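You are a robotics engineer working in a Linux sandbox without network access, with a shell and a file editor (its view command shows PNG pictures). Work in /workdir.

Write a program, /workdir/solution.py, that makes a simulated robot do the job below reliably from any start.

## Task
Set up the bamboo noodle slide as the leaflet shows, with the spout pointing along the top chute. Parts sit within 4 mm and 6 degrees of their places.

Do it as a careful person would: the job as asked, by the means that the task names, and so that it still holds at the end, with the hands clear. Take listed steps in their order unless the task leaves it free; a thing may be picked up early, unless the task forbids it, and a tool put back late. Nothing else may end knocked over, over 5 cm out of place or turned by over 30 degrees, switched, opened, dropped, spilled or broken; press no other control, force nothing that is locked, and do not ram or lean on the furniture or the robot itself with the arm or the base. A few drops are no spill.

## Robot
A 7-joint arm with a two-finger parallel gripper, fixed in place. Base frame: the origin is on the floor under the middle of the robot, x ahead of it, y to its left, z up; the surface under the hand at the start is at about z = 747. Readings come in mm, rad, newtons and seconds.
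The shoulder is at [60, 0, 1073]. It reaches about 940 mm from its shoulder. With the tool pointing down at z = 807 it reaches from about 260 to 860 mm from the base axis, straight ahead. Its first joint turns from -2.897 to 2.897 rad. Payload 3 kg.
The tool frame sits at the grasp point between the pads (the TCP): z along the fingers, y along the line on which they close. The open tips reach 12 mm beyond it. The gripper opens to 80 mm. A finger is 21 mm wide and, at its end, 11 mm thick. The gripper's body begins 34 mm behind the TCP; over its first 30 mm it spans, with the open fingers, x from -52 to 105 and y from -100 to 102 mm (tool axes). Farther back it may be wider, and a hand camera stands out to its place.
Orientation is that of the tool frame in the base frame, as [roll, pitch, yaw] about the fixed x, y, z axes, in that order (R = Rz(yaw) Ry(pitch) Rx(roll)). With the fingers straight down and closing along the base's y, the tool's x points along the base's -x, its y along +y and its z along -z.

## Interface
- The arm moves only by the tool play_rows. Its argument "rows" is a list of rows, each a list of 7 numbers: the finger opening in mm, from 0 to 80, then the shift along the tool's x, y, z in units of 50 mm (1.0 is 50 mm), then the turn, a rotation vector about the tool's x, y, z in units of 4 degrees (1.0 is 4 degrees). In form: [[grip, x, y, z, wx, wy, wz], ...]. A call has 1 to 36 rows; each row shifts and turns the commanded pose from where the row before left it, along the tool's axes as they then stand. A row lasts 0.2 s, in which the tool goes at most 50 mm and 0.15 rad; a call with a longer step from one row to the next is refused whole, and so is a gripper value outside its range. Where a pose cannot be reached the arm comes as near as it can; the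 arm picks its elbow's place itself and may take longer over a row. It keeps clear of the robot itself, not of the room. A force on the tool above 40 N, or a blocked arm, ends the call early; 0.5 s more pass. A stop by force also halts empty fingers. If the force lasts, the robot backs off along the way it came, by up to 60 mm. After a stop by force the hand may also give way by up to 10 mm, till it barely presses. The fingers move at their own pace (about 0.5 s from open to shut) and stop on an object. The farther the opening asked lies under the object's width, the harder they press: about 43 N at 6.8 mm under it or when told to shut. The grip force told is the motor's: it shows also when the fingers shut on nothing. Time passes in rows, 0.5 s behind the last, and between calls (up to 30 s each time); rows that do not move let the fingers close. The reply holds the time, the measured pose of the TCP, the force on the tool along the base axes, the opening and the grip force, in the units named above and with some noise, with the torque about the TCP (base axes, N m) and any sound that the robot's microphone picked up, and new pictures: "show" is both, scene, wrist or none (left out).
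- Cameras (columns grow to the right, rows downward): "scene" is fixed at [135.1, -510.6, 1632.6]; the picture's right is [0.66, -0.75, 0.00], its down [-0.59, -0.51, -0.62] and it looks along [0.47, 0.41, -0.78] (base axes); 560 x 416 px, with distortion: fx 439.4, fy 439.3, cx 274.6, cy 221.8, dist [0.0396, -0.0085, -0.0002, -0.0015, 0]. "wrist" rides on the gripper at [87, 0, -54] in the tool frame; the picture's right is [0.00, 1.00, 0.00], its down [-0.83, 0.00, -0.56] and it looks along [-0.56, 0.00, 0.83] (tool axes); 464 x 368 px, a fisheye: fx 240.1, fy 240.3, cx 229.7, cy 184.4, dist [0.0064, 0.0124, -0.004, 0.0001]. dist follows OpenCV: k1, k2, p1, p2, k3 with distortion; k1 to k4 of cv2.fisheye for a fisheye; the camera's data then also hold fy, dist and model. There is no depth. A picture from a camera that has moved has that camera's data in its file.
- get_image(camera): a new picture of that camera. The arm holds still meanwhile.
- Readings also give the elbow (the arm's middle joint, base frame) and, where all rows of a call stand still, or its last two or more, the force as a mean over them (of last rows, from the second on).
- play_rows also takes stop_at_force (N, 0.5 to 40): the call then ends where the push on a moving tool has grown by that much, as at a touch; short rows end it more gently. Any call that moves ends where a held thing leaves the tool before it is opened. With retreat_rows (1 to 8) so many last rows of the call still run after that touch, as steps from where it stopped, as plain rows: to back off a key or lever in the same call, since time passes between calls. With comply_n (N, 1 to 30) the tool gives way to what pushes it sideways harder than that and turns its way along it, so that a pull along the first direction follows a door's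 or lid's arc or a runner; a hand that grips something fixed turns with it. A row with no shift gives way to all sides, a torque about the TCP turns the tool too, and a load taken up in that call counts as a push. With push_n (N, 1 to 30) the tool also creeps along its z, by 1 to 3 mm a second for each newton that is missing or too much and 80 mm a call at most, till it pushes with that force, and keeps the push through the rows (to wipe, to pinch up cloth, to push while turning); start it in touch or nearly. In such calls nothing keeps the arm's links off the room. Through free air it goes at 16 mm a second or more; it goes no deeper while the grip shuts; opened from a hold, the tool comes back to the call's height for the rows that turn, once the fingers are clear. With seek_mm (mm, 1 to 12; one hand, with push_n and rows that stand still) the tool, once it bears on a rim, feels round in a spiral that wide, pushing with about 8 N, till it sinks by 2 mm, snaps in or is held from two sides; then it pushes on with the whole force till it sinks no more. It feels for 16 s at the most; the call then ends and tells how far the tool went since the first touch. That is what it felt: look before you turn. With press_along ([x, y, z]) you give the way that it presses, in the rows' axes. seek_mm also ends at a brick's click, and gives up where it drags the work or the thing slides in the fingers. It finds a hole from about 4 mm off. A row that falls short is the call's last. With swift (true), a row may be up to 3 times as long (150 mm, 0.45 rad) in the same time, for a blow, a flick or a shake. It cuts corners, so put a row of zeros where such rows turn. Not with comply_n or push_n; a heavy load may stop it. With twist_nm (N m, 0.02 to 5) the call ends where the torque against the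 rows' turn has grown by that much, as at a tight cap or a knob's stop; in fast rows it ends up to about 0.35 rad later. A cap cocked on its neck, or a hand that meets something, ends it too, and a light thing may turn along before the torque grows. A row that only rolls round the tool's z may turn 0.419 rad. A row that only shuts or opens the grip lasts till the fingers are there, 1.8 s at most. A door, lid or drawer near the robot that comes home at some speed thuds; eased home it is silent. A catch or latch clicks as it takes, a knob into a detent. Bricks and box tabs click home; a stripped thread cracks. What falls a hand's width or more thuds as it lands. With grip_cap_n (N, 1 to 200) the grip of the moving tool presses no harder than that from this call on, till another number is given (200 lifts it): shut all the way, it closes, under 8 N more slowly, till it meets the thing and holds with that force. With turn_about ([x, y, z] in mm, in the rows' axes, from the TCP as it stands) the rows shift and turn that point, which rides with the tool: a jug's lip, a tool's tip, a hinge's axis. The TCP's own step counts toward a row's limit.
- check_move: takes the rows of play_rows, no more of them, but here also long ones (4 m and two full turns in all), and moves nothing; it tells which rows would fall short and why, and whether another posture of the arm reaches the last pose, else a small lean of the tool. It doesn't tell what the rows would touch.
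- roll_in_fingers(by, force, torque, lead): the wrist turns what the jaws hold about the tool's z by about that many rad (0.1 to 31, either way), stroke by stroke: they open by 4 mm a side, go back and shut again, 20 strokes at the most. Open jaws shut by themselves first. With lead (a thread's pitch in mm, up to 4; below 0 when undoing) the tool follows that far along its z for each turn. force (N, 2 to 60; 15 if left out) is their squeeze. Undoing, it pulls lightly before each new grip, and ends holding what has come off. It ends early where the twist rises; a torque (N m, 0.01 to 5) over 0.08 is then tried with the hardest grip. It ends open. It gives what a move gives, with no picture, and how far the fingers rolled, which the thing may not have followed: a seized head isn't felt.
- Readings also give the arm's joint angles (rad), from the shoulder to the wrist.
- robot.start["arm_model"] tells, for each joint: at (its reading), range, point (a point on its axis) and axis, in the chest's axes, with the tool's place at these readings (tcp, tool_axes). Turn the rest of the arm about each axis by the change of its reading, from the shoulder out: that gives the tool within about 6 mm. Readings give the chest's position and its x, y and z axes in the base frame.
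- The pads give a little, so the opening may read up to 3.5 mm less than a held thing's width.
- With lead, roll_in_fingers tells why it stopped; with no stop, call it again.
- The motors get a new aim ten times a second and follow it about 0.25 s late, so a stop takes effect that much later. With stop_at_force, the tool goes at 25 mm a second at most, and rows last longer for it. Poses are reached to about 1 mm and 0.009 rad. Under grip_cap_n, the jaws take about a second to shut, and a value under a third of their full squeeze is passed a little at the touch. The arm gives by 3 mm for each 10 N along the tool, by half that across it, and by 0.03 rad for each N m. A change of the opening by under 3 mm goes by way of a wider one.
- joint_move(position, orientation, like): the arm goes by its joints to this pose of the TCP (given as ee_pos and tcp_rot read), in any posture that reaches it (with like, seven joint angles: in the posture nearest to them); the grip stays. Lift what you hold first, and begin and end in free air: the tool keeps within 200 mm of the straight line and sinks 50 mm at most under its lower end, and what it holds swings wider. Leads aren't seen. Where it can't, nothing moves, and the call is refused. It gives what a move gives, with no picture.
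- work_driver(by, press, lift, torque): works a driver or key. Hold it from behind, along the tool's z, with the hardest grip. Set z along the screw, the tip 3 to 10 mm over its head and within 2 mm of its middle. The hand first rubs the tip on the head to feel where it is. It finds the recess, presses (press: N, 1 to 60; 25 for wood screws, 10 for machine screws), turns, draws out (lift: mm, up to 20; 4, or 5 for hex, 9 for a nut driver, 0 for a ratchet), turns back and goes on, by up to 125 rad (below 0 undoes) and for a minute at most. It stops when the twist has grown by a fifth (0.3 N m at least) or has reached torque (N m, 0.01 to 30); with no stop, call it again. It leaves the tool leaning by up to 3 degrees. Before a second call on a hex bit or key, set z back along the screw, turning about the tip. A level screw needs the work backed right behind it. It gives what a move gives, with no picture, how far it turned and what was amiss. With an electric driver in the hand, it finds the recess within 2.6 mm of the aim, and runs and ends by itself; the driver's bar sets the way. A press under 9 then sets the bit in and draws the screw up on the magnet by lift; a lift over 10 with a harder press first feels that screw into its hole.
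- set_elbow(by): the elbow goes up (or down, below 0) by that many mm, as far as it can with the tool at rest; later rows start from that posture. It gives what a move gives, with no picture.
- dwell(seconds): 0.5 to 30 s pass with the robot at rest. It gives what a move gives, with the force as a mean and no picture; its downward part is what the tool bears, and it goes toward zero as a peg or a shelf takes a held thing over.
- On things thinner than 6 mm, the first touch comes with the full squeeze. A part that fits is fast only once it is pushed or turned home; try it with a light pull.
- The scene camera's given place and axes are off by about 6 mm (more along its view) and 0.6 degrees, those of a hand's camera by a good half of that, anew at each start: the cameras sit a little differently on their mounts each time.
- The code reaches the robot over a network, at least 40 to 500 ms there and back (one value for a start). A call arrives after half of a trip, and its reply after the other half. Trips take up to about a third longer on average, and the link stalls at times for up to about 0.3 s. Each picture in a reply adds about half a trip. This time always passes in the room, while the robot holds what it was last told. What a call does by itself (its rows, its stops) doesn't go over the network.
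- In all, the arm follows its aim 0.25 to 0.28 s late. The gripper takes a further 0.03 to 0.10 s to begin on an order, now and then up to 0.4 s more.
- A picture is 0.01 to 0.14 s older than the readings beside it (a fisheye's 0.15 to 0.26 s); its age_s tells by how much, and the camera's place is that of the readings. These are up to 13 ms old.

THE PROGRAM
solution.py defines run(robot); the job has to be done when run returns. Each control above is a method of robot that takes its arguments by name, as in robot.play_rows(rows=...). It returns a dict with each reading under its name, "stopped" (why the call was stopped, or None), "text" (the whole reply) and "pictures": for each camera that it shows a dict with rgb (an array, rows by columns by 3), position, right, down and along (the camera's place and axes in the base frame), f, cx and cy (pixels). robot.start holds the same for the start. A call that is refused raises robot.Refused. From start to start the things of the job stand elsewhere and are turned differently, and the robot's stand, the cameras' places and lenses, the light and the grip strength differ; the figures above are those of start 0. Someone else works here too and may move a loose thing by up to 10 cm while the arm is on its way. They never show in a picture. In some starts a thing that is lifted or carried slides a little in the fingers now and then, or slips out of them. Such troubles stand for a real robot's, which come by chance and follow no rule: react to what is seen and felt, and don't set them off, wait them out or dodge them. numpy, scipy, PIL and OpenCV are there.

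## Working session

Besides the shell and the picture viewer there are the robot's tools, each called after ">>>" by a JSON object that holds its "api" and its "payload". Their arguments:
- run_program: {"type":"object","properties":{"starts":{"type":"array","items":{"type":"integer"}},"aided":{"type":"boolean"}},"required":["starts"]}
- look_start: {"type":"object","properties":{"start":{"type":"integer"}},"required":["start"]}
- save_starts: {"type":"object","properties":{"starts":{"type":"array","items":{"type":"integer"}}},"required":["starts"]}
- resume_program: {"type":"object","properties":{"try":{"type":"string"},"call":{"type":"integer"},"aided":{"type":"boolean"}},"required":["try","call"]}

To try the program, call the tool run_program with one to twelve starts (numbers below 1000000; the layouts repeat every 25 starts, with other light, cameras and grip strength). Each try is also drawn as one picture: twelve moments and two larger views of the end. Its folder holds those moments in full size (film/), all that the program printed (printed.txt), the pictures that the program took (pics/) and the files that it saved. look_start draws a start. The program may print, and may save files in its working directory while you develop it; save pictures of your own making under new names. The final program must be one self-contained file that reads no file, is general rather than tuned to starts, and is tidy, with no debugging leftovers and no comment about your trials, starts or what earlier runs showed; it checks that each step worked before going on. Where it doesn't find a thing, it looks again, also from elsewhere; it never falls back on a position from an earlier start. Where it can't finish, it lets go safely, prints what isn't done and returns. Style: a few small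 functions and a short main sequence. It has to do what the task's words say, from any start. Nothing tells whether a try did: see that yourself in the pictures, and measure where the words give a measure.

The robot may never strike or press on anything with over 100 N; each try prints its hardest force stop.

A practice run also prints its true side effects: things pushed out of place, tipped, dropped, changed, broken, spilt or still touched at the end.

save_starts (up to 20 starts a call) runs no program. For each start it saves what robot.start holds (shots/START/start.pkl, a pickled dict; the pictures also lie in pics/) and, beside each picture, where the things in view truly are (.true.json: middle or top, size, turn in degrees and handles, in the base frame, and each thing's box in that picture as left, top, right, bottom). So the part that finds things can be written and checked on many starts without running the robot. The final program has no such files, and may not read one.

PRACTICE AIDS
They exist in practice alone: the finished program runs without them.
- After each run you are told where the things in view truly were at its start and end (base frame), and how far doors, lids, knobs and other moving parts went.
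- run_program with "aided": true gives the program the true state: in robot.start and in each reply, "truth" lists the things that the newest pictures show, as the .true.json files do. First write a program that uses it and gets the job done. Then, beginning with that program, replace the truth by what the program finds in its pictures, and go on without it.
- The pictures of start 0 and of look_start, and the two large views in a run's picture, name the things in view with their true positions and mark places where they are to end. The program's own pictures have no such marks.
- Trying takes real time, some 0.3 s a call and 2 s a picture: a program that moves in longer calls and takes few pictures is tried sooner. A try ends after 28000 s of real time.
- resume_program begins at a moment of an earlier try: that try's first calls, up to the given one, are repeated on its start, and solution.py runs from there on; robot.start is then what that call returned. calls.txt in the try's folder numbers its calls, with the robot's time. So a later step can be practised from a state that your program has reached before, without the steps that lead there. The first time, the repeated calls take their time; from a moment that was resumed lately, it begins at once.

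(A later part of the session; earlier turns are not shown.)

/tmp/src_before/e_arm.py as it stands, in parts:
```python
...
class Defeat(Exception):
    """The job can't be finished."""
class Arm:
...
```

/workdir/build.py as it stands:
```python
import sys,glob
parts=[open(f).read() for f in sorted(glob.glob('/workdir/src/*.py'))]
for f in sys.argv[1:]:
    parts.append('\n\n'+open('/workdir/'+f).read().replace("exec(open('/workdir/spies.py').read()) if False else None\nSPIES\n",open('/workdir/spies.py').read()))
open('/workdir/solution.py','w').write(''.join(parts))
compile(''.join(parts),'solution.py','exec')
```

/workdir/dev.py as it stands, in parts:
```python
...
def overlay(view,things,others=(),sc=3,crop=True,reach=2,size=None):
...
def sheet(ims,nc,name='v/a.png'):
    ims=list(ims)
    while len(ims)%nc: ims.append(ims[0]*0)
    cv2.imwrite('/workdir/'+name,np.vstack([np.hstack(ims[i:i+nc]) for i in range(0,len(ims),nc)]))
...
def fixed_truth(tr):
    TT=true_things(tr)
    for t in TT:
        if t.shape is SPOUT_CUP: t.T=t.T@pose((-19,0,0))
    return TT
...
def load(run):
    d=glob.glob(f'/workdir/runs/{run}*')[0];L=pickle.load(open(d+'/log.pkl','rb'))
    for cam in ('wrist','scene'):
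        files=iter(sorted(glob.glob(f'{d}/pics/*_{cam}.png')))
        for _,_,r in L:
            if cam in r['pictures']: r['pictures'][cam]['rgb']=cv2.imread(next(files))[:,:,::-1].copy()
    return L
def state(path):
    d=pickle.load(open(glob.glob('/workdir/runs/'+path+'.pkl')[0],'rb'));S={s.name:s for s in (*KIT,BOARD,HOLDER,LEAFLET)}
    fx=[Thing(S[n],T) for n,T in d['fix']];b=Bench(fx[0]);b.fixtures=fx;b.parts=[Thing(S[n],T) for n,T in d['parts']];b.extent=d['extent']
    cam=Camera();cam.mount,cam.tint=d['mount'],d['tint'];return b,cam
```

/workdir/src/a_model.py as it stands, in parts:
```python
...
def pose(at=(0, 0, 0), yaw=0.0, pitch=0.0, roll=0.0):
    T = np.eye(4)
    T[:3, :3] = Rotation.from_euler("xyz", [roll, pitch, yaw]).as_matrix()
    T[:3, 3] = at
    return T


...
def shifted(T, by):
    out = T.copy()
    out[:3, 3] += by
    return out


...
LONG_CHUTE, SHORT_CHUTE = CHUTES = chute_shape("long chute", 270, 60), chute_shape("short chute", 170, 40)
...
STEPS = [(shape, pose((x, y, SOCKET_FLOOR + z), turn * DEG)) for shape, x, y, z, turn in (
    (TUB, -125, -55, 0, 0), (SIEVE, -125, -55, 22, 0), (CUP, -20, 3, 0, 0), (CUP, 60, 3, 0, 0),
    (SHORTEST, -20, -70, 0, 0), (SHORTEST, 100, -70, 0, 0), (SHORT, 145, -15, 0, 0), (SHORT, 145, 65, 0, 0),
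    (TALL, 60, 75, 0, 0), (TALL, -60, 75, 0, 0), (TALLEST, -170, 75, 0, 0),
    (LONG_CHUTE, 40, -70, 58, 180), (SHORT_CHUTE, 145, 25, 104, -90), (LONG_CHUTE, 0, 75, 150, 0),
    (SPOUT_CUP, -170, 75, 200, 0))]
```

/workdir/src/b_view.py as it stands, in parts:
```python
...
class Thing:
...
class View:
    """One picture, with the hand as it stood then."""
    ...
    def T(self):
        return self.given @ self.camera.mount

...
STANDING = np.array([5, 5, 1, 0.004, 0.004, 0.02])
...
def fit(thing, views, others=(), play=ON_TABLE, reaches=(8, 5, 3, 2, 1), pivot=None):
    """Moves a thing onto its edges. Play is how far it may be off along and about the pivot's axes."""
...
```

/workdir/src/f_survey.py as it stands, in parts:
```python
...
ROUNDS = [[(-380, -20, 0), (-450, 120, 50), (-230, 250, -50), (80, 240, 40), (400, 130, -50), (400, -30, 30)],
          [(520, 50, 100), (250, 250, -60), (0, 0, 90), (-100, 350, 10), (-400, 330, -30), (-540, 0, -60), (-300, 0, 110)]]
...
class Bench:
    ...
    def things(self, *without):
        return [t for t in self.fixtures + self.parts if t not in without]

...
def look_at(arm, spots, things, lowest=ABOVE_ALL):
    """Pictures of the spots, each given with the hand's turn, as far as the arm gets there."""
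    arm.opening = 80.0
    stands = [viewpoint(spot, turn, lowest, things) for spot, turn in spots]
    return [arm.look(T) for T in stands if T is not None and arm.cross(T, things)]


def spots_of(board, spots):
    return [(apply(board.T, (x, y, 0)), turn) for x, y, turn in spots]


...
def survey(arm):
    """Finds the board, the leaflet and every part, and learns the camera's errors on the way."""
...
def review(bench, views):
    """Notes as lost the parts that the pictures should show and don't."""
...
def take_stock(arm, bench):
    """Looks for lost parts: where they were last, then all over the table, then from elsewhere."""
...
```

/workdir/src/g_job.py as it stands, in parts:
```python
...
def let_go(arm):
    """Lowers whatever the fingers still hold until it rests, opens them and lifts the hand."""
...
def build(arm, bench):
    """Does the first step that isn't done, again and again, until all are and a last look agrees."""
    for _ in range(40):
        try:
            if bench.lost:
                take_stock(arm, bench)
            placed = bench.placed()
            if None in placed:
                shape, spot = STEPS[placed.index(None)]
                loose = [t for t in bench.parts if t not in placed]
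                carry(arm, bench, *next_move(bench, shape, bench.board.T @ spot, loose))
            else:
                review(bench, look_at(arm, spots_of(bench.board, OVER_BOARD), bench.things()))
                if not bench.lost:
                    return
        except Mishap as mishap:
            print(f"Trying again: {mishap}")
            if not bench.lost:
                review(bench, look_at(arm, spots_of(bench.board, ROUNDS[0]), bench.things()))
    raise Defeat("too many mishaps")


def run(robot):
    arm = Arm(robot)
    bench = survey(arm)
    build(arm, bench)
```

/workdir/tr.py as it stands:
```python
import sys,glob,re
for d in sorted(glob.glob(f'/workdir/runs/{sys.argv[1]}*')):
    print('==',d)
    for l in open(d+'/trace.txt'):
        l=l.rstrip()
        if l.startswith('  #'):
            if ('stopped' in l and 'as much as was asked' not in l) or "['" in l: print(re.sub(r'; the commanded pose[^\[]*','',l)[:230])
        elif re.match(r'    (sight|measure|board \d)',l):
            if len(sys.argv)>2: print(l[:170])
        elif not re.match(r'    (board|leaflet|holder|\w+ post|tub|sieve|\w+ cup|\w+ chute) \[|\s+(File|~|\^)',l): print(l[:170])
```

```bash
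cd /workdir && cat t6.py && python - <<'E'
import re
p='src/g_job.py';s=open(p).read()
s=s.replace('''def run(robot):
    arm = Arm(robot)
    bench = survey(arm)
    build(arm, bench)
''','''def run(robot):
    arm, bench = Arm(robot), None
    try:
        bench = survey(arm)
        build(arm, bench)
        print("The slide is set up.")
    except (Defeat, Mishap, robot.Refused) as reason:
        placed = bench.placed() if bench else [None] * len(STEPS)
        undone = [shape.name for (shape, _), part in zip(STEPS, placed) if part is None]
        print(f"Stopped: {reason}. Not set up: {', '.join(undone) or 'nothing, but the last look failed'}.")
        with suppress(robot.Refused):
            let_go(arm)
''')
s=s.replace('''    for _ in range(40):
        try:
            if bench.lost:
                take_stock(arm, bench)
            placed = bench.placed()
''','''    in_doubt = False
    for _ in range(40):
        try:
            if in_doubt:
                in_doubt = False
                review(bench, look_at(arm, spots_of(bench.board, ROUNDS[0]), bench.things()))
            if bench.lost:
                take_stock(arm, bench)
            placed = bench.placed()
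''')
s=s.replace('''            if not bench.lost:
                review(bench, look_at(arm, spots_of(bench.board, ROUNDS[0]), bench.things()))
    raise Defeat("too''','''            in_doubt = not bench.lost
    raise Defeat("too''')
open(p,'w').write(s)
E
python build.py wrap.py && cat > mon.sh <<'E'
#!/bin/bash
for i in $(seq 1 200); do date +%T; free -m | sed -n 2p; ps -eo pcpu,rss,etimes,cmd --sort=-rss | head -8 | cut -c1-110; sleep 30; done > /workdir/mon.txt
E
chmod +x mon.sh; (nohup ./mon.sh >/dev/null 2>&1 &)
```

```text
from dev import *
for s in map(int,sys.argv[1:]):
    L=pickle.load(open(f'runs/008_start{s}/log.pkl','rb'));cam=Camera();V=[View(r,'wrist',cam) for r in L[1:]]
    b,TT,leaf=layout(s);TT.append(leaf)
    t0=time.time()
    board=Thing(BOARD,b.T@pose((3,-3,0),0.01));learn_tint(board,V);calibrate(board,V);learn_tint(board,V)
    chart=Chart(V[:7],board.T@pose((0,90,0)),680,360)
    found=[board];out=[]
    for shape in (TALLEST,TALL,TALL,SHORT,SHORT,TUB,SIEVE,LEAFLET,SPOUT_CUP,CUP,CUP,LONG_CHUTE,LONG_CHUTE,SHORT_CHUTE,SHORTEST,SHORTEST):
        f=search(chart,shape,found,pose(UP*(4 if shape in POSTS[1:] else 0)))
        if f.thing is None: out.append(shape.name+' NONE');continue
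        found.append(f.thing)
        d,k=min((norm((f.thing.T-t.T)[:2,3]),i) for i,t in enumerate(TT) if t.shape is shape)
        a=wrap(heading(f.thing.T)-heading(TT[k].T))/DEG if shape in (*CHUTES,SPOUT_CUP,LEAFLET) else 0
        out.append(f"{f.support:.2f}"+(f"[{shape.name} {d:.0f} {a:.0f}]" if d>3.5 or abs(a)>3 else ''))
    print(s,round(time.time()-t0),'s',' '.join(out),flush=True)
```

>>> {"api": "run_program", "payload": {"starts": [1,2,3,8,10,11], "aided": true}}

```text
start 1: the program ran to its end; ended at 1082 s after 353 calls; force stops 0; side effects: none; picture: runs/019_start1/film.png
truly, at the start (base frame, mm): socket board middle [384.0, 407.0, 760.0], turned -47.0 degrees; shortest bamboo post middle [547.0, 712.0, 782.0], turned 79.0 degrees; shortest bamboo post middle [536.0, 616.0, 782.0], turned -128.0 degrees; short bamboo post middle [516.0, 535.0, 809.0], turned -42.0 degrees; short bamboo post middle [640.0, 421.0, 809.0], turned -42.0 degrees; tall bamboo post middle [392.0, 648.0, 832.0], turned -42.0 degrees; tall bamboo post middle [557.0, 497.0, 832.0], turned -42.0 degrees; tallest bamboo post middle [475.0, 572.0, 857.0], turned -42.0 degrees; long bamboo chute middle [239.0, 623.0, 777.0], turned 43.0 degrees; short bamboo chute middle [182.0, 668.0, 776.0], turned -136.0 degrees; long bamboo chute middle [143.0, 734.0, 777.0], turned 43.0 degrees; bamboo dipping cup middle [629.0, 16.0, 774.0], turned -43.0 degrees; bamboo dipping cup middle [823.0, 149.0, 774.0], turned 23.0 degrees; bamboo spout cup middle [716.0, 64.0, 786.0], turned -12.0 degrees; small cedar tub middle [593.0, 199.0, 772.0], turned -40.0 degrees; woven noodle sieve middle [710.0, 297.0, 768.0], turned -117.0 degrees
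truly, at the end (base frame, mm): socket board middle [384.0, 407.0, 760.0], turned -47.0 degrees; shortest bamboo post middle [401.0, 286.0, 790.0], turned 179.0 degrees; shortest bamboo post middle [319.0, 374.0, 790.0], turned 92.0 degrees; short bamboo post middle [530.0, 345.0, 813.0], turned 168.0 degrees; short bamboo post middle [471.0, 290.0, 813.0], turned -22.0 degrees; tall bamboo post middle [479.0, 414.0, 836.0], turned -62.0 degrees; tall bamboo post middle [398.0, 502.0, 836.0], turned -41.0 degrees; tallest bamboo post middle [322.0, 582.0, 861.0], turned -33.0 degrees; long bamboo chute middle [439.0, 457.0, 935.0], turned -47.0 degrees; short bamboo chute middle [501.0, 317.0, 888.0], turned -137.0 degrees; long bamboo chute middle [359.0, 330.0, 843.0], turned 133.0 degrees; bamboo dipping cup middle [427.0, 365.0, 782.0], turned 27.0 degrees; bamboo dipping cup middle [372.0, 423.0, 782.0], turned 33.0 degrees; bamboo spout cup middle [334.0, 568.0, 994.0], turned -49.0 degrees; small cedar tub middle [259.0, 461.0, 780.0], turned 11.0 degrees; woven noodle sieve middle [259.0, 460.0, 798.0], turned -77.0 degrees
Trying again: the long chute doesn't go in
Trying again: the long chute isn't where it was
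Trying again: the long chute isn't where it was
The slide is set up.
cpu 180

start 2: the program ran to its end; ended at 715 s after 262 calls; force stops 0; side effects: none; picture: runs/019_start2/film.png
truly, at the start (base frame, mm): socket board middle [371.0, 442.0, 760.0], turned -45.0 degrees; shortest bamboo post middle [581.0, 569.0, 782.0], turned 149.0 degrees; shortest bamboo post middle [526.0, 687.0, 782.0], turned -28.0 degrees; short bamboo post middle [496.0, 567.0, 809.0], turned -45.0 degrees; short bamboo post middle [615.0, 448.0, 809.0], turned -45.0 degrees; tall bamboo post middle [378.0, 686.0, 832.0], turned -45.0 degrees; tall bamboo post middle [536.0, 528.0, 832.0], turned -45.0 degrees; tallest bamboo post middle [457.0, 607.0, 857.0], turned -45.0 degrees; long bamboo chute middle [261.0, 706.0, 777.0], turned -134.0 degrees; short bamboo chute middle [66.0, 682.0, 776.0], turned 39.0 degrees; long bamboo chute middle [28.0, 799.0, 777.0], turned 51.0 degrees; bamboo dipping cup middle [823.0, 265.0, 774.0], turned 2.0 degrees; bamboo dipping cup middle [769.0, 138.0, 774.0], turned -169.0 degrees; bamboo spout cup middle [726.0, 372.0, 786.0], turned -49.0 degrees; small cedar tub middle [552.0, 178.0, 772.0], turned 159.0 degrees; woven noodle sieve middle [638.0, 304.0, 768.0], turned -35.0 degrees
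truly, at the end (base frame, mm): socket board middle [371.0, 442.0, 760.0], turned -45.0 degrees; short bamboo post middle [520.0, 385.0, 813.0], turned -86.0 degrees; short bamboo post middle [463.0, 329.0, 813.0], turned -46.0 degrees; tall bamboo post middle [467.0, 452.0, 836.0], turned -65.0 degrees; tall bamboo post middle [382.0, 538.0, 836.0], turned -65.0 degrees; tallest bamboo post middle [304.0, 616.0, 861.0], turned -36.0 degrees; long bamboo chute middle [425.0, 495.0, 935.0], turned -45.0 degrees; short bamboo chute middle [492.0, 357.0, 888.0], turned -135.0 degrees; long bamboo chute middle [349.0, 365.0, 843.0], turned 135.0 degrees; bamboo dipping cup middle [360.0, 458.0, 782.0], turned 92.0 degrees; bamboo dipping cup middle [416.0, 401.0, 782.0], turned -109.0 degrees; bamboo spout cup middle [316.0, 601.0, 994.0], turned -49.0 degrees; small cedar tub middle [244.0, 492.0, 780.0], turned -151.0 degrees; woven noodle sieve middle [244.0, 492.0, 798.0], turned 5.0 degrees; post holder middle [496.0, 567.0, 757.0], turned -45.0 degrees
The slide is set up.
cpu 141

start 3: the program ran to its end; ended at 797 s after 302 calls; force stops 0; side effects: none; picture: runs/019_start3/film.png
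truly, at the start (base frame, mm): socket board middle [559.0, 165.0, 760.0], turned -88.0 degrees; shortest bamboo post middle [748.0, 382.0, 782.0], turned -16.0 degrees; shortest bamboo post middle [776.0, -124.0, 782.0], turned -43.0 degrees; short bamboo post middle [742.0, 136.0, 809.0], turned -94.0 degrees; short bamboo post middle [729.0, -32.0, 809.0], turned -94.0 degrees; tall bamboo post middle [755.0, 303.0, 832.0], turned -94.0 degrees; tall bamboo post middle [738.0, 80.0, 832.0], turned -94.0 degrees; tallest bamboo post middle [747.0, 192.0, 857.0], turned -94.0 degrees; long bamboo chute middle [563.0, 435.0, 777.0], turned -2.0 degrees; short bamboo chute middle [631.0, 657.0, 776.0], turned -27.0 degrees; long bamboo chute middle [650.0, 548.0, 777.0], turned 179.0 degrees; bamboo dipping cup middle [533.0, -283.0, 774.0], turned -152.0 degrees; bamboo dipping cup middle [455.0, -267.0, 774.0], turned 83.0 degrees; bamboo spout cup middle [699.0, -367.0, 786.0], turned -95.0 degrees; small cedar tub middle [486.0, -138.0, 772.0], turned -60.0 degrees; woven noodle sieve middle [671.0, -164.0, 768.0], turned -100.0 degrees
truly, at the end (base frame, mm): socket board middle [559.0, 165.0, 760.0], turned -88.0 degrees; shortest bamboo post middle [494.0, 62.0, 790.0], turned -179.0 degrees; shortest bamboo post middle [489.0, 182.0, 790.0], turned 26.0 degrees; short bamboo post middle [630.0, 23.0, 813.0], turned 135.0 degrees; short bamboo post middle [550.0, 20.0, 813.0], turned -125.0 degrees; tall bamboo post middle [636.0, 108.0, 836.0], turned -105.0 degrees; tall bamboo post middle [631.0, 228.0, 836.0], turned -75.0 degrees; tallest bamboo post middle [628.0, 338.0, 861.0], turned -75.0 degrees; long bamboo chute middle [563.0, 435.0, 777.0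], turned -2.0 degrees; short bamboo chute middle [631.0, 657.0, 776.0], turned -27.0 degrees; long bamboo chute middle [492.0, 123.0, 843.0], turned 92.0 degrees; bamboo dipping cup middle [562.0, 185.0, 782.0], turned -139.0 degrees; bamboo dipping cup middle [564.0, 105.0, 782.0], turned 156.0 degrees; bamboo spout cup middle [699.0, -367.0, 786.0], turned -95.0 degrees; small cedar tub middle [500.0, 287.0, 780.0], turned -7.0 degrees; woven noodle sieve middle [499.0, 287.0, 798.0], turned -58.0 degrees
Trying again: stopped in row 1: the held thing left the tool; the commanded pose is now the measured one
Trying again: stopped in row 10: the held thing left the tool; the commanded pose is now the measured one
Trying again: the dipping cup isn't where it was
Trying again: the long chute doesn't go in
Stopped: no way to grip the short chute. Not set up: short chute, long chute, spout cup.
cpu 142

start 8: the program ran to its end; ended at 862 s after 325 calls; force stops 0; side effects: none; picture: runs/019_start8/film.png
truly, at the start (base frame, mm): socket board middle [364.0, 444.0, 760.0], turned -47.0 degrees; shortest bamboo post middle [498.0, 705.0, 782.0], turned 165.0 degrees; shortest bamboo post middle [559.0, 627.0, 782.0], turned 164.0 degrees; short bamboo post middle [474.0, 579.0, 809.0], turned -45.0 degrees; short bamboo post middle [592.0, 460.0, 809.0], turned -45.0 degrees; tall bamboo post middle [356.0, 699.0, 832.0], turned -45.0 degrees; tall bamboo post middle [513.0, 540.0, 832.0], turned -45.0 degrees; tallest bamboo post middle [434.0, 619.0, 857.0], turned -45.0 degrees; long bamboo chute middle [192.0, 635.0, 777.0], turned 46.0 degrees; short bamboo chute middle [73.0, 700.0, 776.0], turned 37.0 degrees; long bamboo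 chute middle [31.0, 843.0, 777.0], turned -149.0 degrees; bamboo dipping cup middle [585.0, 108.0, 774.0], turned -56.0 degrees; bamboo dipping cup middle [773.0, 105.0, 774.0], turned -44.0 degrees; bamboo spout cup middle [791.0, 224.0, 786.0], turned -33.0 degrees; small cedar tub middle [516.0, 197.0, 772.0], turned 128.0 degrees; woven noodle sieve middle [645.0, 288.0, 768.0], turned -123.0 degrees
truly, at the end (base frame, mm): socket board middle [363.0, 445.0, 760.0], turned -48.0 degrees; shortest bamboo post middle [379.0, 324.0, 790.0], turned -16.0 degrees; short bamboo post middle [508.0, 382.0, 813.0], turned 175.0 degrees; short bamboo post middle [450.0, 328.0, 813.0], turned -6.0 degrees; tall bamboo post middle [459.0, 451.0, 836.0], turned -54.0 degrees; tall bamboo post middle [378.0, 540.0, 836.0], turned -15.0 degrees; tallest bamboo post middle [303.0, 621.0, 861.0], turned -34.0 degrees; long bamboo chute middle [419.0, 495.0, 935.0], turned -47.0 degrees; short bamboo chute middle [480.0, 354.0, 888.0], turned -137.0 degrees; long bamboo chute middle [338.0, 368.0, 843.0], turned 133.0 degrees; bamboo dipping cup middle [406.0, 403.0, 782.0], turned 4.0 degrees; bamboo dipping cup middle [351.0, 461.0, 782.0], turned -54.0 degrees; bamboo spout cup middle [314.0, 606.0, 994.0], turned -50.0 degrees; small cedar tub middle [237.0, 500.0, 780.0], turned 168.0 degrees; woven noodle sieve middle [236.0, 501.0, 798.0], turned -82.0 degrees; post holder middle [474.0, 579.0, 757.0], turned -45.0 degrees
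Trying again: the long chute doesn't go in
The slide is set up.
cpu 136

start 10: the program ran to its end; ended at 731 s after 274 calls; force stops 0; side effects: none; picture: runs/019_start10/film.png
truly, at the start (base frame, mm): socket board middle [355.0, 444.0, 760.0], turned -41.0 degrees; shortest bamboo post middle [426.0, 735.0, 782.0], turned 122.0 degrees; shortest bamboo post middle [623.0, 590.0, 782.0], turned 135.0 degrees; short bamboo post middle [497.0, 560.0, 809.0], turned -44.0 degrees; short bamboo post middle [617.0, 442.0, 809.0], turned -44.0 degrees; tall bamboo post middle [377.0, 677.0, 832.0], turned -44.0 degrees; tall bamboo post middle [537.0, 521.0, 832.0], turned -44.0 degrees; tallest bamboo post middle [457.0, 599.0, 857.0], turned -44.0 degrees; long bamboo chute middle [187.0, 642.0, 777.0], turned 48.0 degrees; short bamboo chute middle [77.0, 793.0, 776.0], turned 28.0 degrees; long bamboo chute middle [152.0, 719.0, 777.0], turned -132.0 degrees; bamboo dipping cup middle [762.0, 324.0, 774.0], turned 47.0 degrees; bamboo dipping cup middle [632.0, 33.0, 774.0], turned 41.0 degrees; bamboo spout cup middle [541.0, 217.0, 786.0], turned 72.0 degrees; small cedar tub middle [782.0, 136.0, 772.0], turned 118.0 degrees; woven noodle sieve middle [643.0, 291.0, 768.0], turned -41.0 degrees
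truly, at the end (base frame, mm): socket board middle [355.0, 444.0, 760.0], turned -41.0 degrees; shortest bamboo post middle [294.0, 405.0, 790.0], turned 139.0 degrees; shortest bamboo post middle [384.0, 325.0, 790.0], turned -15.0 degrees; short bamboo post middle [507.0, 397.0, 813.0], turned -106.0 degrees; short bamboo post middle [454.0, 337.0, 813.0], turned -13.0 degrees; tall bamboo post middle [360.0, 540.0, 836.0], turned -64.0 degrees; tall bamboo post middle [449.0, 461.0, 836.0], turned -46.0 degrees; tallest bamboo post middle [277.0, 613.0, 861.0], turned -35.0 degrees; long bamboo chute middle [405.0, 500.0, 935.0], turned -41.0 degrees; short bamboo chute middle [480.0, 367.0, 888.0], turned -131.0 degrees; long bamboo chute middle [338.0, 365.0, 843.0], turned 139.0 degrees; bamboo dipping cup middle [341.0, 459.0, 782.0], turned 46.0 degrees; bamboo dipping cup middle [401.0, 406.0, 782.0], turned 114.0 degrees; bamboo spout cup middle [291.0, 600.0, 994.0], turned -43.0 degrees; small cedar tub middle [225.0, 486.0, 780.0], turned 179.0 degrees; woven noodle sieve middle [225.0, 485.0, 798.0], turned -1.0 degrees
The slide is set up.
cpu 134

start 11: the program ran to its end; ended at 839 s after 313 calls; force stops 0; side effects: none; picture: runs/019_start11/film.png
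truly, at the start (base frame, mm): socket board middle [317.0, 389.0, 760.0], turned -45.0 degrees; shortest bamboo post middle [360.0, 789.0, 782.0], turned 176.0 degrees; shortest bamboo post middle [522.0, 566.0, 782.0], turned -168.0 degrees; short bamboo post middle [450.0, 520.0, 809.0], turned -49.0 degrees; short bamboo post middle [560.0, 393.0, 809.0], turned -49.0 degrees; tall bamboo post middle [339.0, 646.0, 832.0], turned -49.0 degrees; tall bamboo post middle [486.0, 477.0, 832.0], turned -49.0 degrees; tallest bamboo post middle [413.0, 562.0, 857.0], turned -49.0 degrees; long bamboo chute middle [153.0, 609.0, 777.0], turned 46.0 degrees; short bamboo chute middle [87.0, 655.0, 776.0], turned -139.0 degrees; long bamboo chute middle [78.0, 843.0, 777.0], turned -108.0 degrees; bamboo dipping cup middle [649.0, -32.0, 774.0], turned -16.0 degrees; bamboo dipping cup middle [653.0, 116.0, 774.0], turned -104.0 degrees; bamboo spout cup middle [744.0, 205.0, 786.0], turned 98.0 degrees; small cedar tub middle [506.0, 164.0, 772.0], turned 14.0 degrees; woven noodle sieve middle [655.0, 344.0, 768.0], turned -45.0 degrees
truly, at the end (base frame, mm): socket board middle [317.0, 389.0, 760.0], turned -45.0 degrees; shortest bamboo post middle [253.0, 353.0, 790.0], turned -25.0 degrees; shortest bamboo post middle [339.0, 268.0, 790.0], turned 169.0 degrees; short bamboo post middle [465.0, 333.0, 813.0], turned -99.0 degrees; short bamboo post middle [409.0, 276.0, 813.0], turned -19.0 degrees; tall bamboo post middle [327.0, 484.0, 836.0], turned -49.0 degrees; tall bamboo post middle [412.0, 400.0, 836.0], turned -48.0 degrees; tallest bamboo post middle [248.0, 562.0, 861.0], turned -29.0 degrees; long bamboo chute middle [370.0, 442.0, 935.0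], turned -45.0 degrees; short bamboo chute middle [437.0, 303.0, 888.0], turned -135.0 degrees; long bamboo chute middle [297.0, 311.0, 843.0], turned 135.0 degrees; bamboo dipping cup middle [361.0, 348.0, 782.0], turned 64.0 degrees; bamboo dipping cup middle [305.0, 405.0, 782.0], turned -95.0 degrees; bamboo spout cup middle [263.0, 550.0, 994.0], turned -42.0 degrees; small cedar tub middle [188.0, 439.0, 780.0], turned 64.0 degrees; woven noodle sieve middle [187.0, 440.0, 798.0], turned 14.0 degrees
Trying again: the long chute doesn't go in
The slide is set up.
cpu 133
```

```bash
cd /workdir; pkill -f mon.sh; sed -n 31,52p mon.txt; python tr.py 019_start1/ | grep -v "insert True" | tail -32 | cut -c1-200
```

```text
13:06:30
Mem:            3987         741        3059          13         407        3245
%CPU   RSS ELAPSED CMD
 0.3 18972   14218 /process_api --firecracker-init --addr 0.0.0.0:2024 --max-ws-buffer-size 32768 --block-loca
13:07:00
Mem:            3987        1454        2344          13         409        2532
%CPU   RSS ELAPSED CMD
 0.3 18440   14249 /process_api --firecracker-init --addr 0.0.0.0:2024 --max-ws-buffer-size 32768 --block-loca
13:07:31
Mem:            3987        1877        1921          13         409        2109
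== /workdir/runs/019_start1/calls.txtTraceback (most recent call last):
  File "/workdir/tr.py", line 4, in <module>
    for l in open(d+'/trace.txt'):
             ~~~~^^^^^^^^^^^^^^^^
NotADirectoryError: [Errno 20] Not a directory: '/workdir/runs/019_start1/calls.txt/trace.txt'
```

```bash
cd /workdir && python tr.py 019_start3 | grep -v "insert True" | cut -c1-200; for s in 8 11; do python tr.py 019_start$s | grep -v "insert True" | tail -16| cut -c1-160; done
```

```text
== /workdir/runs/019_start3
SURVEY mount [ 0.5 -3.3 -2.8  0.1  0.1  0. ] [-0.1 -0.2] est-true [-0.3 -1.5 -0.7] tilt 0.0/0 yaw 0.3
CARRY #18 tub [300 -85   0] to [-125  -55    8] gap 25 pick [-6. -0.] place [7. 0.] cost 0.0
  #25 n16  [ 462.3 -183.1  822.8] F [-1.  -0.8  2.2] w 0.2  stopped in row 1: the held thing left the tool
MISHAP stopped in row 1: the held thing left the tool; the commanded pose is now the measured one (last fit 0.95/171)
FIND tub found [302 -86   0] est-true [-0.6 -1.5 -0.5] tilt 0.0/0
CARRY #32 tub [302 -86   0] to [-125  -55    8] gap 29 pick [-1. -0.] place [ 7. -0.] cost 0.0
CARRY #45 sieve [333  97   0] to [-125  -55   30] gap 22 pick [ 1. -0.] place [-2. -0.] cost 0.0
CARRY #59 dipping cup [446 -46   0] to [-20   3   8] gap 19 pick [ 0. -0.] place [-36.  -0.] cost 0.0
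  #66 n16  [592.2 -84.3 885.4] F [-0.1  0.6  0.4] w 0.2  stopped in row 10: the held thing left the tool['heard: thud']
MISHAP stopped in row 10: the held thing left the tool; the commanded pose is now the measured one (last fit 0.89/156)
FIND dipping cup found [399 -14   0] est-true [-1.2 -1.3  0.9] tilt 0.0/0
CARRY #73 dipping cup [399 -14   0] to [-20   3   8] gap 19 pick [-5. -0.] place [-36.  -0.] cost 0.0
MISHAP the dipping cup isn't where it was (last fit 0.02/156)
FIND dipping cup found [435  46   0] est-true [-0.3 -1.1  0.6] tilt 0.0/0
CARRY #81 dipping cup [435  46   0] to [-20   3   8] gap 19 pick [-4. -0.] place [-36.  -0.] cost 0.0
CARRY #94 dipping cup [ 426 -122    0] to [60  3  8] gap 24 pick [-7. -0.] place [22. -0.] cost 0.0
CARRY #107 shortest post [298 204   0] to [-20 -70   8] gap 19 pick [-8. -0.] place [32. -0.] cost 0.0
CARRY #122 shortest post [-209  196    0] to [100 -70   8] gap 18 pick [115. -12.] place [-15. -12.] cost 0.6
CARRY #135 short post [203 161   4] to [145 -15   8] gap 22 pick [35. -0.] place [ 0. -0.] cost 0.0
CARRY #148 tallest post [-19 188   4] to [440 -40   0] gap 30 pick [-2. -0.] place [-0. -0.] cost 0.0
CARRY #161 short post [ 37 181   4] to [145  65   8] gap 18 pick [122. -24.] place [  0. -24.] cost 2.5
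CARRY #174 tall post [-130  201    4] to [60 75  8] gap 30 pick [ 0. -0.] place [ 3. -0.] cost 0.0
CARRY #187 tall post [ 92 175   4] to [-60  75   8] gap 18 pick [-4. -0.] place [ 3. -0.] cost 0.0
CARRY #200 tallest post [440 -41   0] to [-170   75    8] gap 30 pick [-0. -0.] place [ 4. -0.] cost 0.0
CARRY #215 long chute [-378  106    0] to [ 40 -70  66] gap 25 pick [139. -12.] place [ 78. -12.] cost 10.6
    insert False [ 0.7  1.2 12.3]
    insert False [ 0.1  0.3 12. ]
    insert False [ 0.9  1.  12.1]
    insert False [ 1.   0.7 12.6]
    insert False [ 0.8  1.3 12.3]
    insert False [ 0.3  0.4 12.4]
    insert False [ 0.9 -0.6 11.5]
MISHAP the long chute doesn't go in (last fit 0.96/71)
CARRY #287 long chute [-377  107   -1] to [ 40 -70  66] gap 21 pick [141. -24.] place [ 84. -24.] cost 10.5
CARRY #149 tall post [ 32 175   4] to [-60  75   8] gap 19 pick [-14.   0.] place [ 8. -0.] cost 0.0
CARRY #164 tallest post [361 -42   0] to [-170   75    8] gap 30 pick [-2. -0.] place [ 9. -0.] cost 0.0
CARRY #179 long chute [-516   24    0] to [ 40 -70  66] gap 27 pick [120. -24.] place [ 79. -24.] cost 17.5
    insert False [ 1.3  1.3 10.9]
    insert False [ 0.6  0.2 11.1]
    insert False [ 0.5  2.4 10.6]
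    insert False [ 0.3  1.  10.8]
    insert False [ 0.9  1.7 11.1]
    insert False [ 0.7  0.4 11.1]
    insert False [ 0.5 -0.3 10.5]
MISHAP the long chute doesn't go in (last fit 0.91/100)
CARRY #251 long chute [-519   16   -1] to [ 40 -70  66] gap 24 pick [122. -33.] place [ 82. -33.] cost 17.1
CARRY #266 short chute [-384  -42    0] to [145  25 112] gap 28 pick [133.  -0.] place [ 6. -0.] cost 0.0
CARRY #282 long chute [-256    1    0] to [  0  75 158] gap 11 pick [153.  -0.] place [83. -0.] cost 10.0
    insert False [ 0.3  0.1 11.4]
CARRY #306 spout cup [432 163   0] to [-170   75  208] gap 30 pick [52.  0.] place [-11.  -0.] cost 0.0
CARRY #172 tallest post [440 -42   0] to [-170   75    8] gap 30 pick [ 0. -0.] place [ 9. -0.] cost 0.0
CARRY #188 long chute [-488  154    0] to [ 40 -70  66] gap 30 pick [168. -24.] place [ 89. -24.] cost 12.5
    insert False [-0.8  1.2 12.2]
    insert False [ 1.3  1.  12.3]
    insert False [ 0.4  1.  12.2]
    insert False [-0.  -0.3 12.1]
    insert False [ 1.1  0.3 12. ]
    insert False [-0.9 -0.1 12.5]
    insert False [-0.1  0.7 11.9]
MISHAP the long chute doesn't go in (last fit 0.87/90)
MISHAP the long chute isn't where it was (last fit 0.12/312)
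FIND long chute found [-493  156   -1] est-true [ 0.6  2.2 -0.5] tilt 0.0/0 yaw 0.5
CARRY #252 long chute [-493  156   -1] to [ 40 -70  66] gap 30 pick [168. -24.] place [ 89. -24.] cost 12.5
CARRY #267 short chute [-350   28    0] to [145  25 112] gap 26 pick [-41.  -0.] place [10. -0.] cost 3.0
CARRY #281 long chute [-272   39    0] to [  0  75 158] gap 14 pick [150. -24.] place [ 85. -24.] cost 12.5
CARRY #295 spout cup [447 158   0] to [-170   75  208] gap 30 pick [-39.   0.] place [129.  -0.] cost 0.0
```

```bash
cd /workdir && grep Mem mon.txt | awk '{print $3}' | sort -n | tail -1; sed -i "s#glob.glob(f'/workdir/runs/{sys.argv\[1\]}\*')#glob.glob(f'/workdir/runs/{sys.argv[1]}'+('' if 'start' in sys.argv[1] else '*'))#" tr.py; awk '/CARRY #215/,/CARRY #287/' runs/019_start3/trace.txt | cut -c1-175 | head -48;  awk '/CARRY #287/,0' runs/019_start3/trace.txt | cut -c1-175 | head -40
```

```text
2228
CARRY #215 long chute [-378  106    0] to [ 40 -70  66] gap 25 pick [139. -12.] place [ 78. -12.] cost 10.6
  #216 n35  [649.5 545.5 878.8] F [-0.4 -0.1  0. ] w 70.0   
  #217 n3  [649.9 545.9 852.7] F [-0.6 -0.7  0.3] w 70.0 pic113  
    sight 1.02/282 est-true [-1.1 -1.6 -0.9] tilt 0.0/0 yaw -0.4
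  #218 n3  [649.4 546.1 824.1] F [-0.6 -0.7  0.5] w 70.0 pic114  
    sight 1.00/271 est-true [-1.5 -1.3  0. ] tilt 0.0/0 yaw -0.4
  #219 n9 {'stop_at_force': 8} [649.4 547.  796.9] F [ 0.  -0.6  0.5] w 70.0 pic115  
    sight 0.73/198 est-true [ 7.8 -1.8 -0.4] tilt 0.0/0 yaw -0.4
  #220 n4 {'stop_at_force': 8} [657.9 546.4 794.6] F [0.1 0.2 0.3] w 70.0   
  #221 n1  [657.9 546.6 795.1] F [-0.4 -0.5 -0.3] w 46.1   
  #222 n4  [657.7 546.9 825.9] F [-0.4 -0.1 -0.5] w 46.1   
  #223 n27  [ 491.8  121.1 1012.6] F [-0.1 -0.4 -1.3] w 46.1   
  #224 n2  [ 491.9  121.1 1012.8] F [ 0.6  0.6 -0.1] w 46.1 pic116  
    measure 0.90/170 d [-0.1  0.3  0.4  0.  -0.1  0. ] est-true [-0.3 -7.8 -0.7] tilt 0.3/1 yaw -0.4
  #225 n9  [492.  121.2 891.6] F [-0.1  0.4 -1. ] w 46.1 pic117  
    measure 0.92/170 d [ 0.  -0.2 -0.1  0.  -0.   0. ] est-true [-0.  -7.7 -0.7] tilt 0.1/1 yaw 0.2
    board 0.92/84 [ 0.2  0.4 -0.8  0.   0.2 -0.1] est-true [ 0.9 -1.2 -0.7] tilt 0.0/0 yaw 0.2
  #226 n3  [492.1 120.7 884.7] F [-0.5  0.4 -0.8] w 46.1 pic118  
    measure 0.93/169 d [ 0.   0.1 -0.1  0.   0.  -0. ] est-true [-0.  -8.2 -0.5] tilt 0.1/1 yaw 0.2
    board 0.91/78 [-0.1 -0.2 -0.8 -0.   0.1 -0. ] est-true [ 0.7 -1.2 -0.7] tilt 0.0/0 yaw 0.2
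  #227 n3  [491.2 121.5 880.6] F [-0.1  0.8 -0.9] w 46.1 pic119  
    measure 0.94/170 d [ 0.   0.  -0.1  0.  -0.  -0. ] est-true [ 0.1 -7.4 -0.5] tilt 0.2/1 yaw 0.3
    board 0.88/76 [ 0.5  0.3 -0.9 -0.   0.2  0.1] est-true [ 1.  -1.6 -0.7] tilt 0.0/0 yaw 0.2
  #228 n13 {'stop_at_force': 5, 'comply_n': 1.5} [492.  121.8 872.8] F [-0.2  0.1 -0.3] w 46.1  stopped in row 7: the force on the tool changed by as much as was asked; the co
  #229 n12 {'push_n': 7, 'comply_n': 1.5} [492.5 122.  872.7] F [-0.7  0.1  7.5] w 46.1   
    insert False [ 0.7  1.2 12.3]
  #230 n6 {'comply_n': 2} [492.2 121.6 890.3] F [ 0.4  0.4 -2. ] w 46.1   
  #231 n3  [492.3 121.6 891.2] F [ 0.3  0.6 -0.8] w 46.1 pic120  
    measure 0.92/169 d [-0.   0.1  0.2  0.  -0.2  0. ] est-true [ 0.1 -8.3 -0.1] tilt 0.2/1 yaw 0.2
    board 0.94/81 [-0.4 -0.4 -0.9  0.   0.2  0. ] est-true [ 0.6 -1.2 -0.7] tilt 0.0/0 yaw 0.2
  #232 n3  [490.6 121.2 884.6] F [-0.1  0.9 -0.2] w 46.1 pic121  
    measure 0.93/168 d [-0.  -0.3  0.1  0.   0.1  0. ] est-true [-0.3 -7.7 -0.8] tilt 0.2/1 yaw 0.2
    board 0.91/79 [ 0.1  0.2 -0.9  0.   0.2  0. ] est-true [ 0.7 -1.3 -0.7] tilt 0.0/0 yaw 0.3
  #233 n14 {'stop_at_force': 5, 'comply_n': 1.5} [491.1 121.3 872.8] F [ 0.5  1.3 -1.2] w 46.1  stopped in row 8: the force on the tool changed by as much as was asked; the co
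  #234 n12 {'push_n': 7, 'comply_n': 1.5} [491.4 121.4 872.7] F [-0.1  0.   5.2] w 46.1   
    insert False [ 0.1  0.3 12. ]
  #235 n6 {'comply_n': 2} [491.1 121.3 890.1] F [0.1 0.1 0.2] w 46.1   
  #236 n3  [491.1 123.9 892. ] F [ 0.5 -0.2 -0.9] w 46.1 pic122  
    measure 0.90/169 d [ 0.   0.2 -0.1  0.  -0.   0. ] est-true [-0.  -8.  -0.3] tilt 0.2/1 yaw 0.2
    board 0.93/80 [-0.1 -0.  -1.1  0.   0.2 -0.1] est-true [ 0.7 -1.2 -0.7] tilt 0.0/0 yaw 0.2
  #237 n3  [491.  124.  884.7] F [-0.3  0.9 -1.7] w 46.1 pic123  
    measure 0.91/168 d [ 0.  -0.1 -0.   0.  -0.   0. ] est-true [-0.  -7.9 -0.6] tilt 0.3/1 yaw 0.2
    board 0.91/77 [ 0.3  0.  -1.   0.   0.2  0. ] est-true [ 0.7 -1.5 -0.7] tilt 0.0/0 yaw 0.2
  #238 n14 {'stop_at_force': 5, 'comply_n': 1.5} [491.7 124.1 872.8] F [ 2.   0.2 -0.3] w 46.1  stopped in row 8: the force on the tool changed by as much as was asked; the co
  #239 n12 {'push_n': 7, 'comply_n': 1.5} [492.2 124.4 872.6] F [-1.1  0.2  8.9] w 46.1   
    insert False [ 0.9  1.  12.1]
  #240 n6 {'comply_n': 2} [491.4 124.  889.6] F [ 0.4  0.  -0.6] w 46.1   
  #241 n3  [491.1 118.8 891.8] F [-0.3 -0.1 -1.4] w 46.1 pic124  
CARRY #287 long chute [-377  107   -1] to [ 40 -70  66] gap 21 pick [141. -24.] place [ 84. -24.] cost 10.5
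  #288 n30  [701.7 544.7 931.2] F [-0.2  0.6 -0.5] w 58.1   
  #289 n5  [701.2 542.4 853.6] F [-0.9 -0.4 -0.3] w 58.1 pic148  
    sight 0.99/240 est-true [ 0.5 -1.2 -0.6] tilt 0.0/0 yaw 0.4
  #290 n3  [701.5 542.9 826.3] F [-0.5 -0.6  0.1] w 58.1 pic149  
    sight 0.99/200 est-true [ 0.7 -1.4 -0.7] tilt 0.0/0 yaw 0.4
  #291 n9 {'stop_at_force': 8} [701.9 542.6 798.9] F [-0.1 -0.3  0.4] w 58.1 pic150  
    sight 0.97/164 est-true [ 0.9 -1.7 -1. ] tilt 0.0/0 yaw 0.4
  #292 n1  [701.8 542.6 798.9] F [-0.1  0.4  0.1] w 49.1   
  #293 n4  [701.2 543.2 829. ] F [-0.3  0.2 -0.6] w 49.1   
  #294 n26  [492.3  71.4 943.3] F [-0.1 -1.1 -0.7] w 49.1   
  #295 n2  [492.   71.3 942.9] F [ 0.3 -0.6 -0.7] w 49.1 pic151  
    measure 0.96/163 d [ 1.   0.1  0.  -0.2  0.   0.5] est-true [ 0.3 -1.6 -0.8] tilt 0.4/0 yaw -0.3
  #296 n5  [494.1  71.6 896.5] F [-0.1 -0.1 -1.9] w 49.1 pic152  
    measure 0.98/163 d [ 0.2  0.1  0.  -0.  -0.1 -0. ] est-true [ 0.1 -2.3 -0.8] tilt 0.3/0 yaw 0.1
    board 0.92/78 [ 0.5  1.1 -1.  -0.   0.1 -0.1] est-true [ 1.1 -1.7 -0.7] tilt 0.0/0 yaw 0.2
  #297 n3  [494.4  70.4 889.3] F [-0.5 -0.6 -1.1] w 49.1 pic153  
    measure 0.98/164 d [-0.1  0.2  0.2 -0.   0.  -0. ] est-true [ 0.2 -1.5 -1.2] tilt 0.3/0 yaw 0.2
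    board 0.91/78 [-0.3 -0.1 -1.2  0.   0.2  0.1] est-true [ 1.  -1.4 -0.7] tilt 0.0/0 yaw 0.3
  #298 n15 {'stop_at_force': 5, 'comply_n': 1.5} [493.9  70.9 864.7] F [-0.2 -2.   0.4] w 49.1  stopped in row 15: the force on the tool changed by as much as was asked; the c
    insert True [-0.  -0.1  0.2]
  #299 n2  [494.   71.1 864.8] F [-0.8  0.3 -0.6] w 49.1 pic154  
    measure 0.99/162 d [ 0.  -0.2 -0.3 -0.  -0.1 -0. ] est-true [-0.1 -1.7 -0.3] tilt 0.4/0 yaw 0.2
    board 0.87/81 [ 0.1  0.5 -1.3  0.   0.2 -0. ] est-true [ 1.4 -1.5 -0.7] tilt 0.0/0 yaw 0.3
  #300 n1  [494.   71.1 864.8] F [ 0.2 -0.3  0.2] w 57.9   
  #301 n7  [493.6  72.1 919.5] F [-0.5  0.7 -0.7] w 57.9 pic155  
    board 0.89/168 [-0.2 -1.5 -0.6  0.1  0.1 -0. ] est-true [-0.  -1.4 -0.7] tilt 0.0/0 yaw 0.3
    sight 0.96/243 est-true [-0.3 -2.1 -0.7] tilt 0.0/0 yaw 0.2
  #302 n4  [493.7  72.5 959.6] F [-0.2 -0.3 -0.2] w 57.9   
```

```bash
cd /workdir && cat > t16.py <<'E'
from dev import *
L=load('019_start3');bench,cam=state('019_start3/state215')
ims=[]
for c in (218,219,225):
    r=L[c][2];v=View(r,'wrist',cam)
    TT=fixed_truth(r['truth'])
    ch=min((t for t in TT if t.shape is LONG_CHUTE),key=lambda t:norm(t.T[:3,3]-v.tool[:3,3]))
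    ch.T=shifted(ch.T,(0,-1.4,0))
    ims.append(overlay(v,[ch],[],sc=2,crop=False,size=(640,508)))
    for dx in (-9,-6,-3,0,3,6,9):
        f=fit(Thing(ch.shape,ch.T@pose((dx,0,0))),[v],[],STANDING,(2,1));print(c,dx,round(f.support,2),f.count,(inv(ch.T)@f.thing.T)[:3,3])
sheet(ims,3)
E
python t16.py
```

```text
218 -9 0.19 263 [-7.25 -0.02  0.27]
218 -6 1.0 268 [-0.03 -0.06 -0.16]
218 -3 1.0 270 [ 0.1  -0.07 -0.15]
218 0 1.0 270 [ 0.28 -0.07 -0.17]
218 3 0.98 271 [ 0.48 -0.08 -0.19]
218 6 0.98 271 [ 0.62 -0.08 -0.21]
218 9 0.46 274 [ 1.53 -0.08 -0.27]
219 -9 0.74 198 [-9.    0.31 -0.58]
219 -6 0.69 198 [-8.48  0.29 -0.63]
219 -3 0.33 193 [-3.54  0.27 -0.85]
219 0 0.37 194 [-0.51  0.24 -1.04]
219 3 0.55 192 [ 2.13  0.24 -1.18]
219 6 0.63 186 [ 4.18  0.22 -1.29]
219 9 0.96 188 [ 6.88  0.22 -1.47]
225 -9 0.93 168 [-8.88  0.27  0.08]
225 -6 0.93 171 [-6.16  0.28 -0.11]
225 -3 0.92 168 [-3.33  0.29 -0.23]
225 0 0.93 168 [-0.59  0.3  -0.4 ]
225 3 0.93 169 [ 2.13  0.31 -0.59]
225 6 0.92 169 [ 4.94  0.31 -0.71]
225 9 0.93 168 [ 7.7   0.34 -0.88]
```

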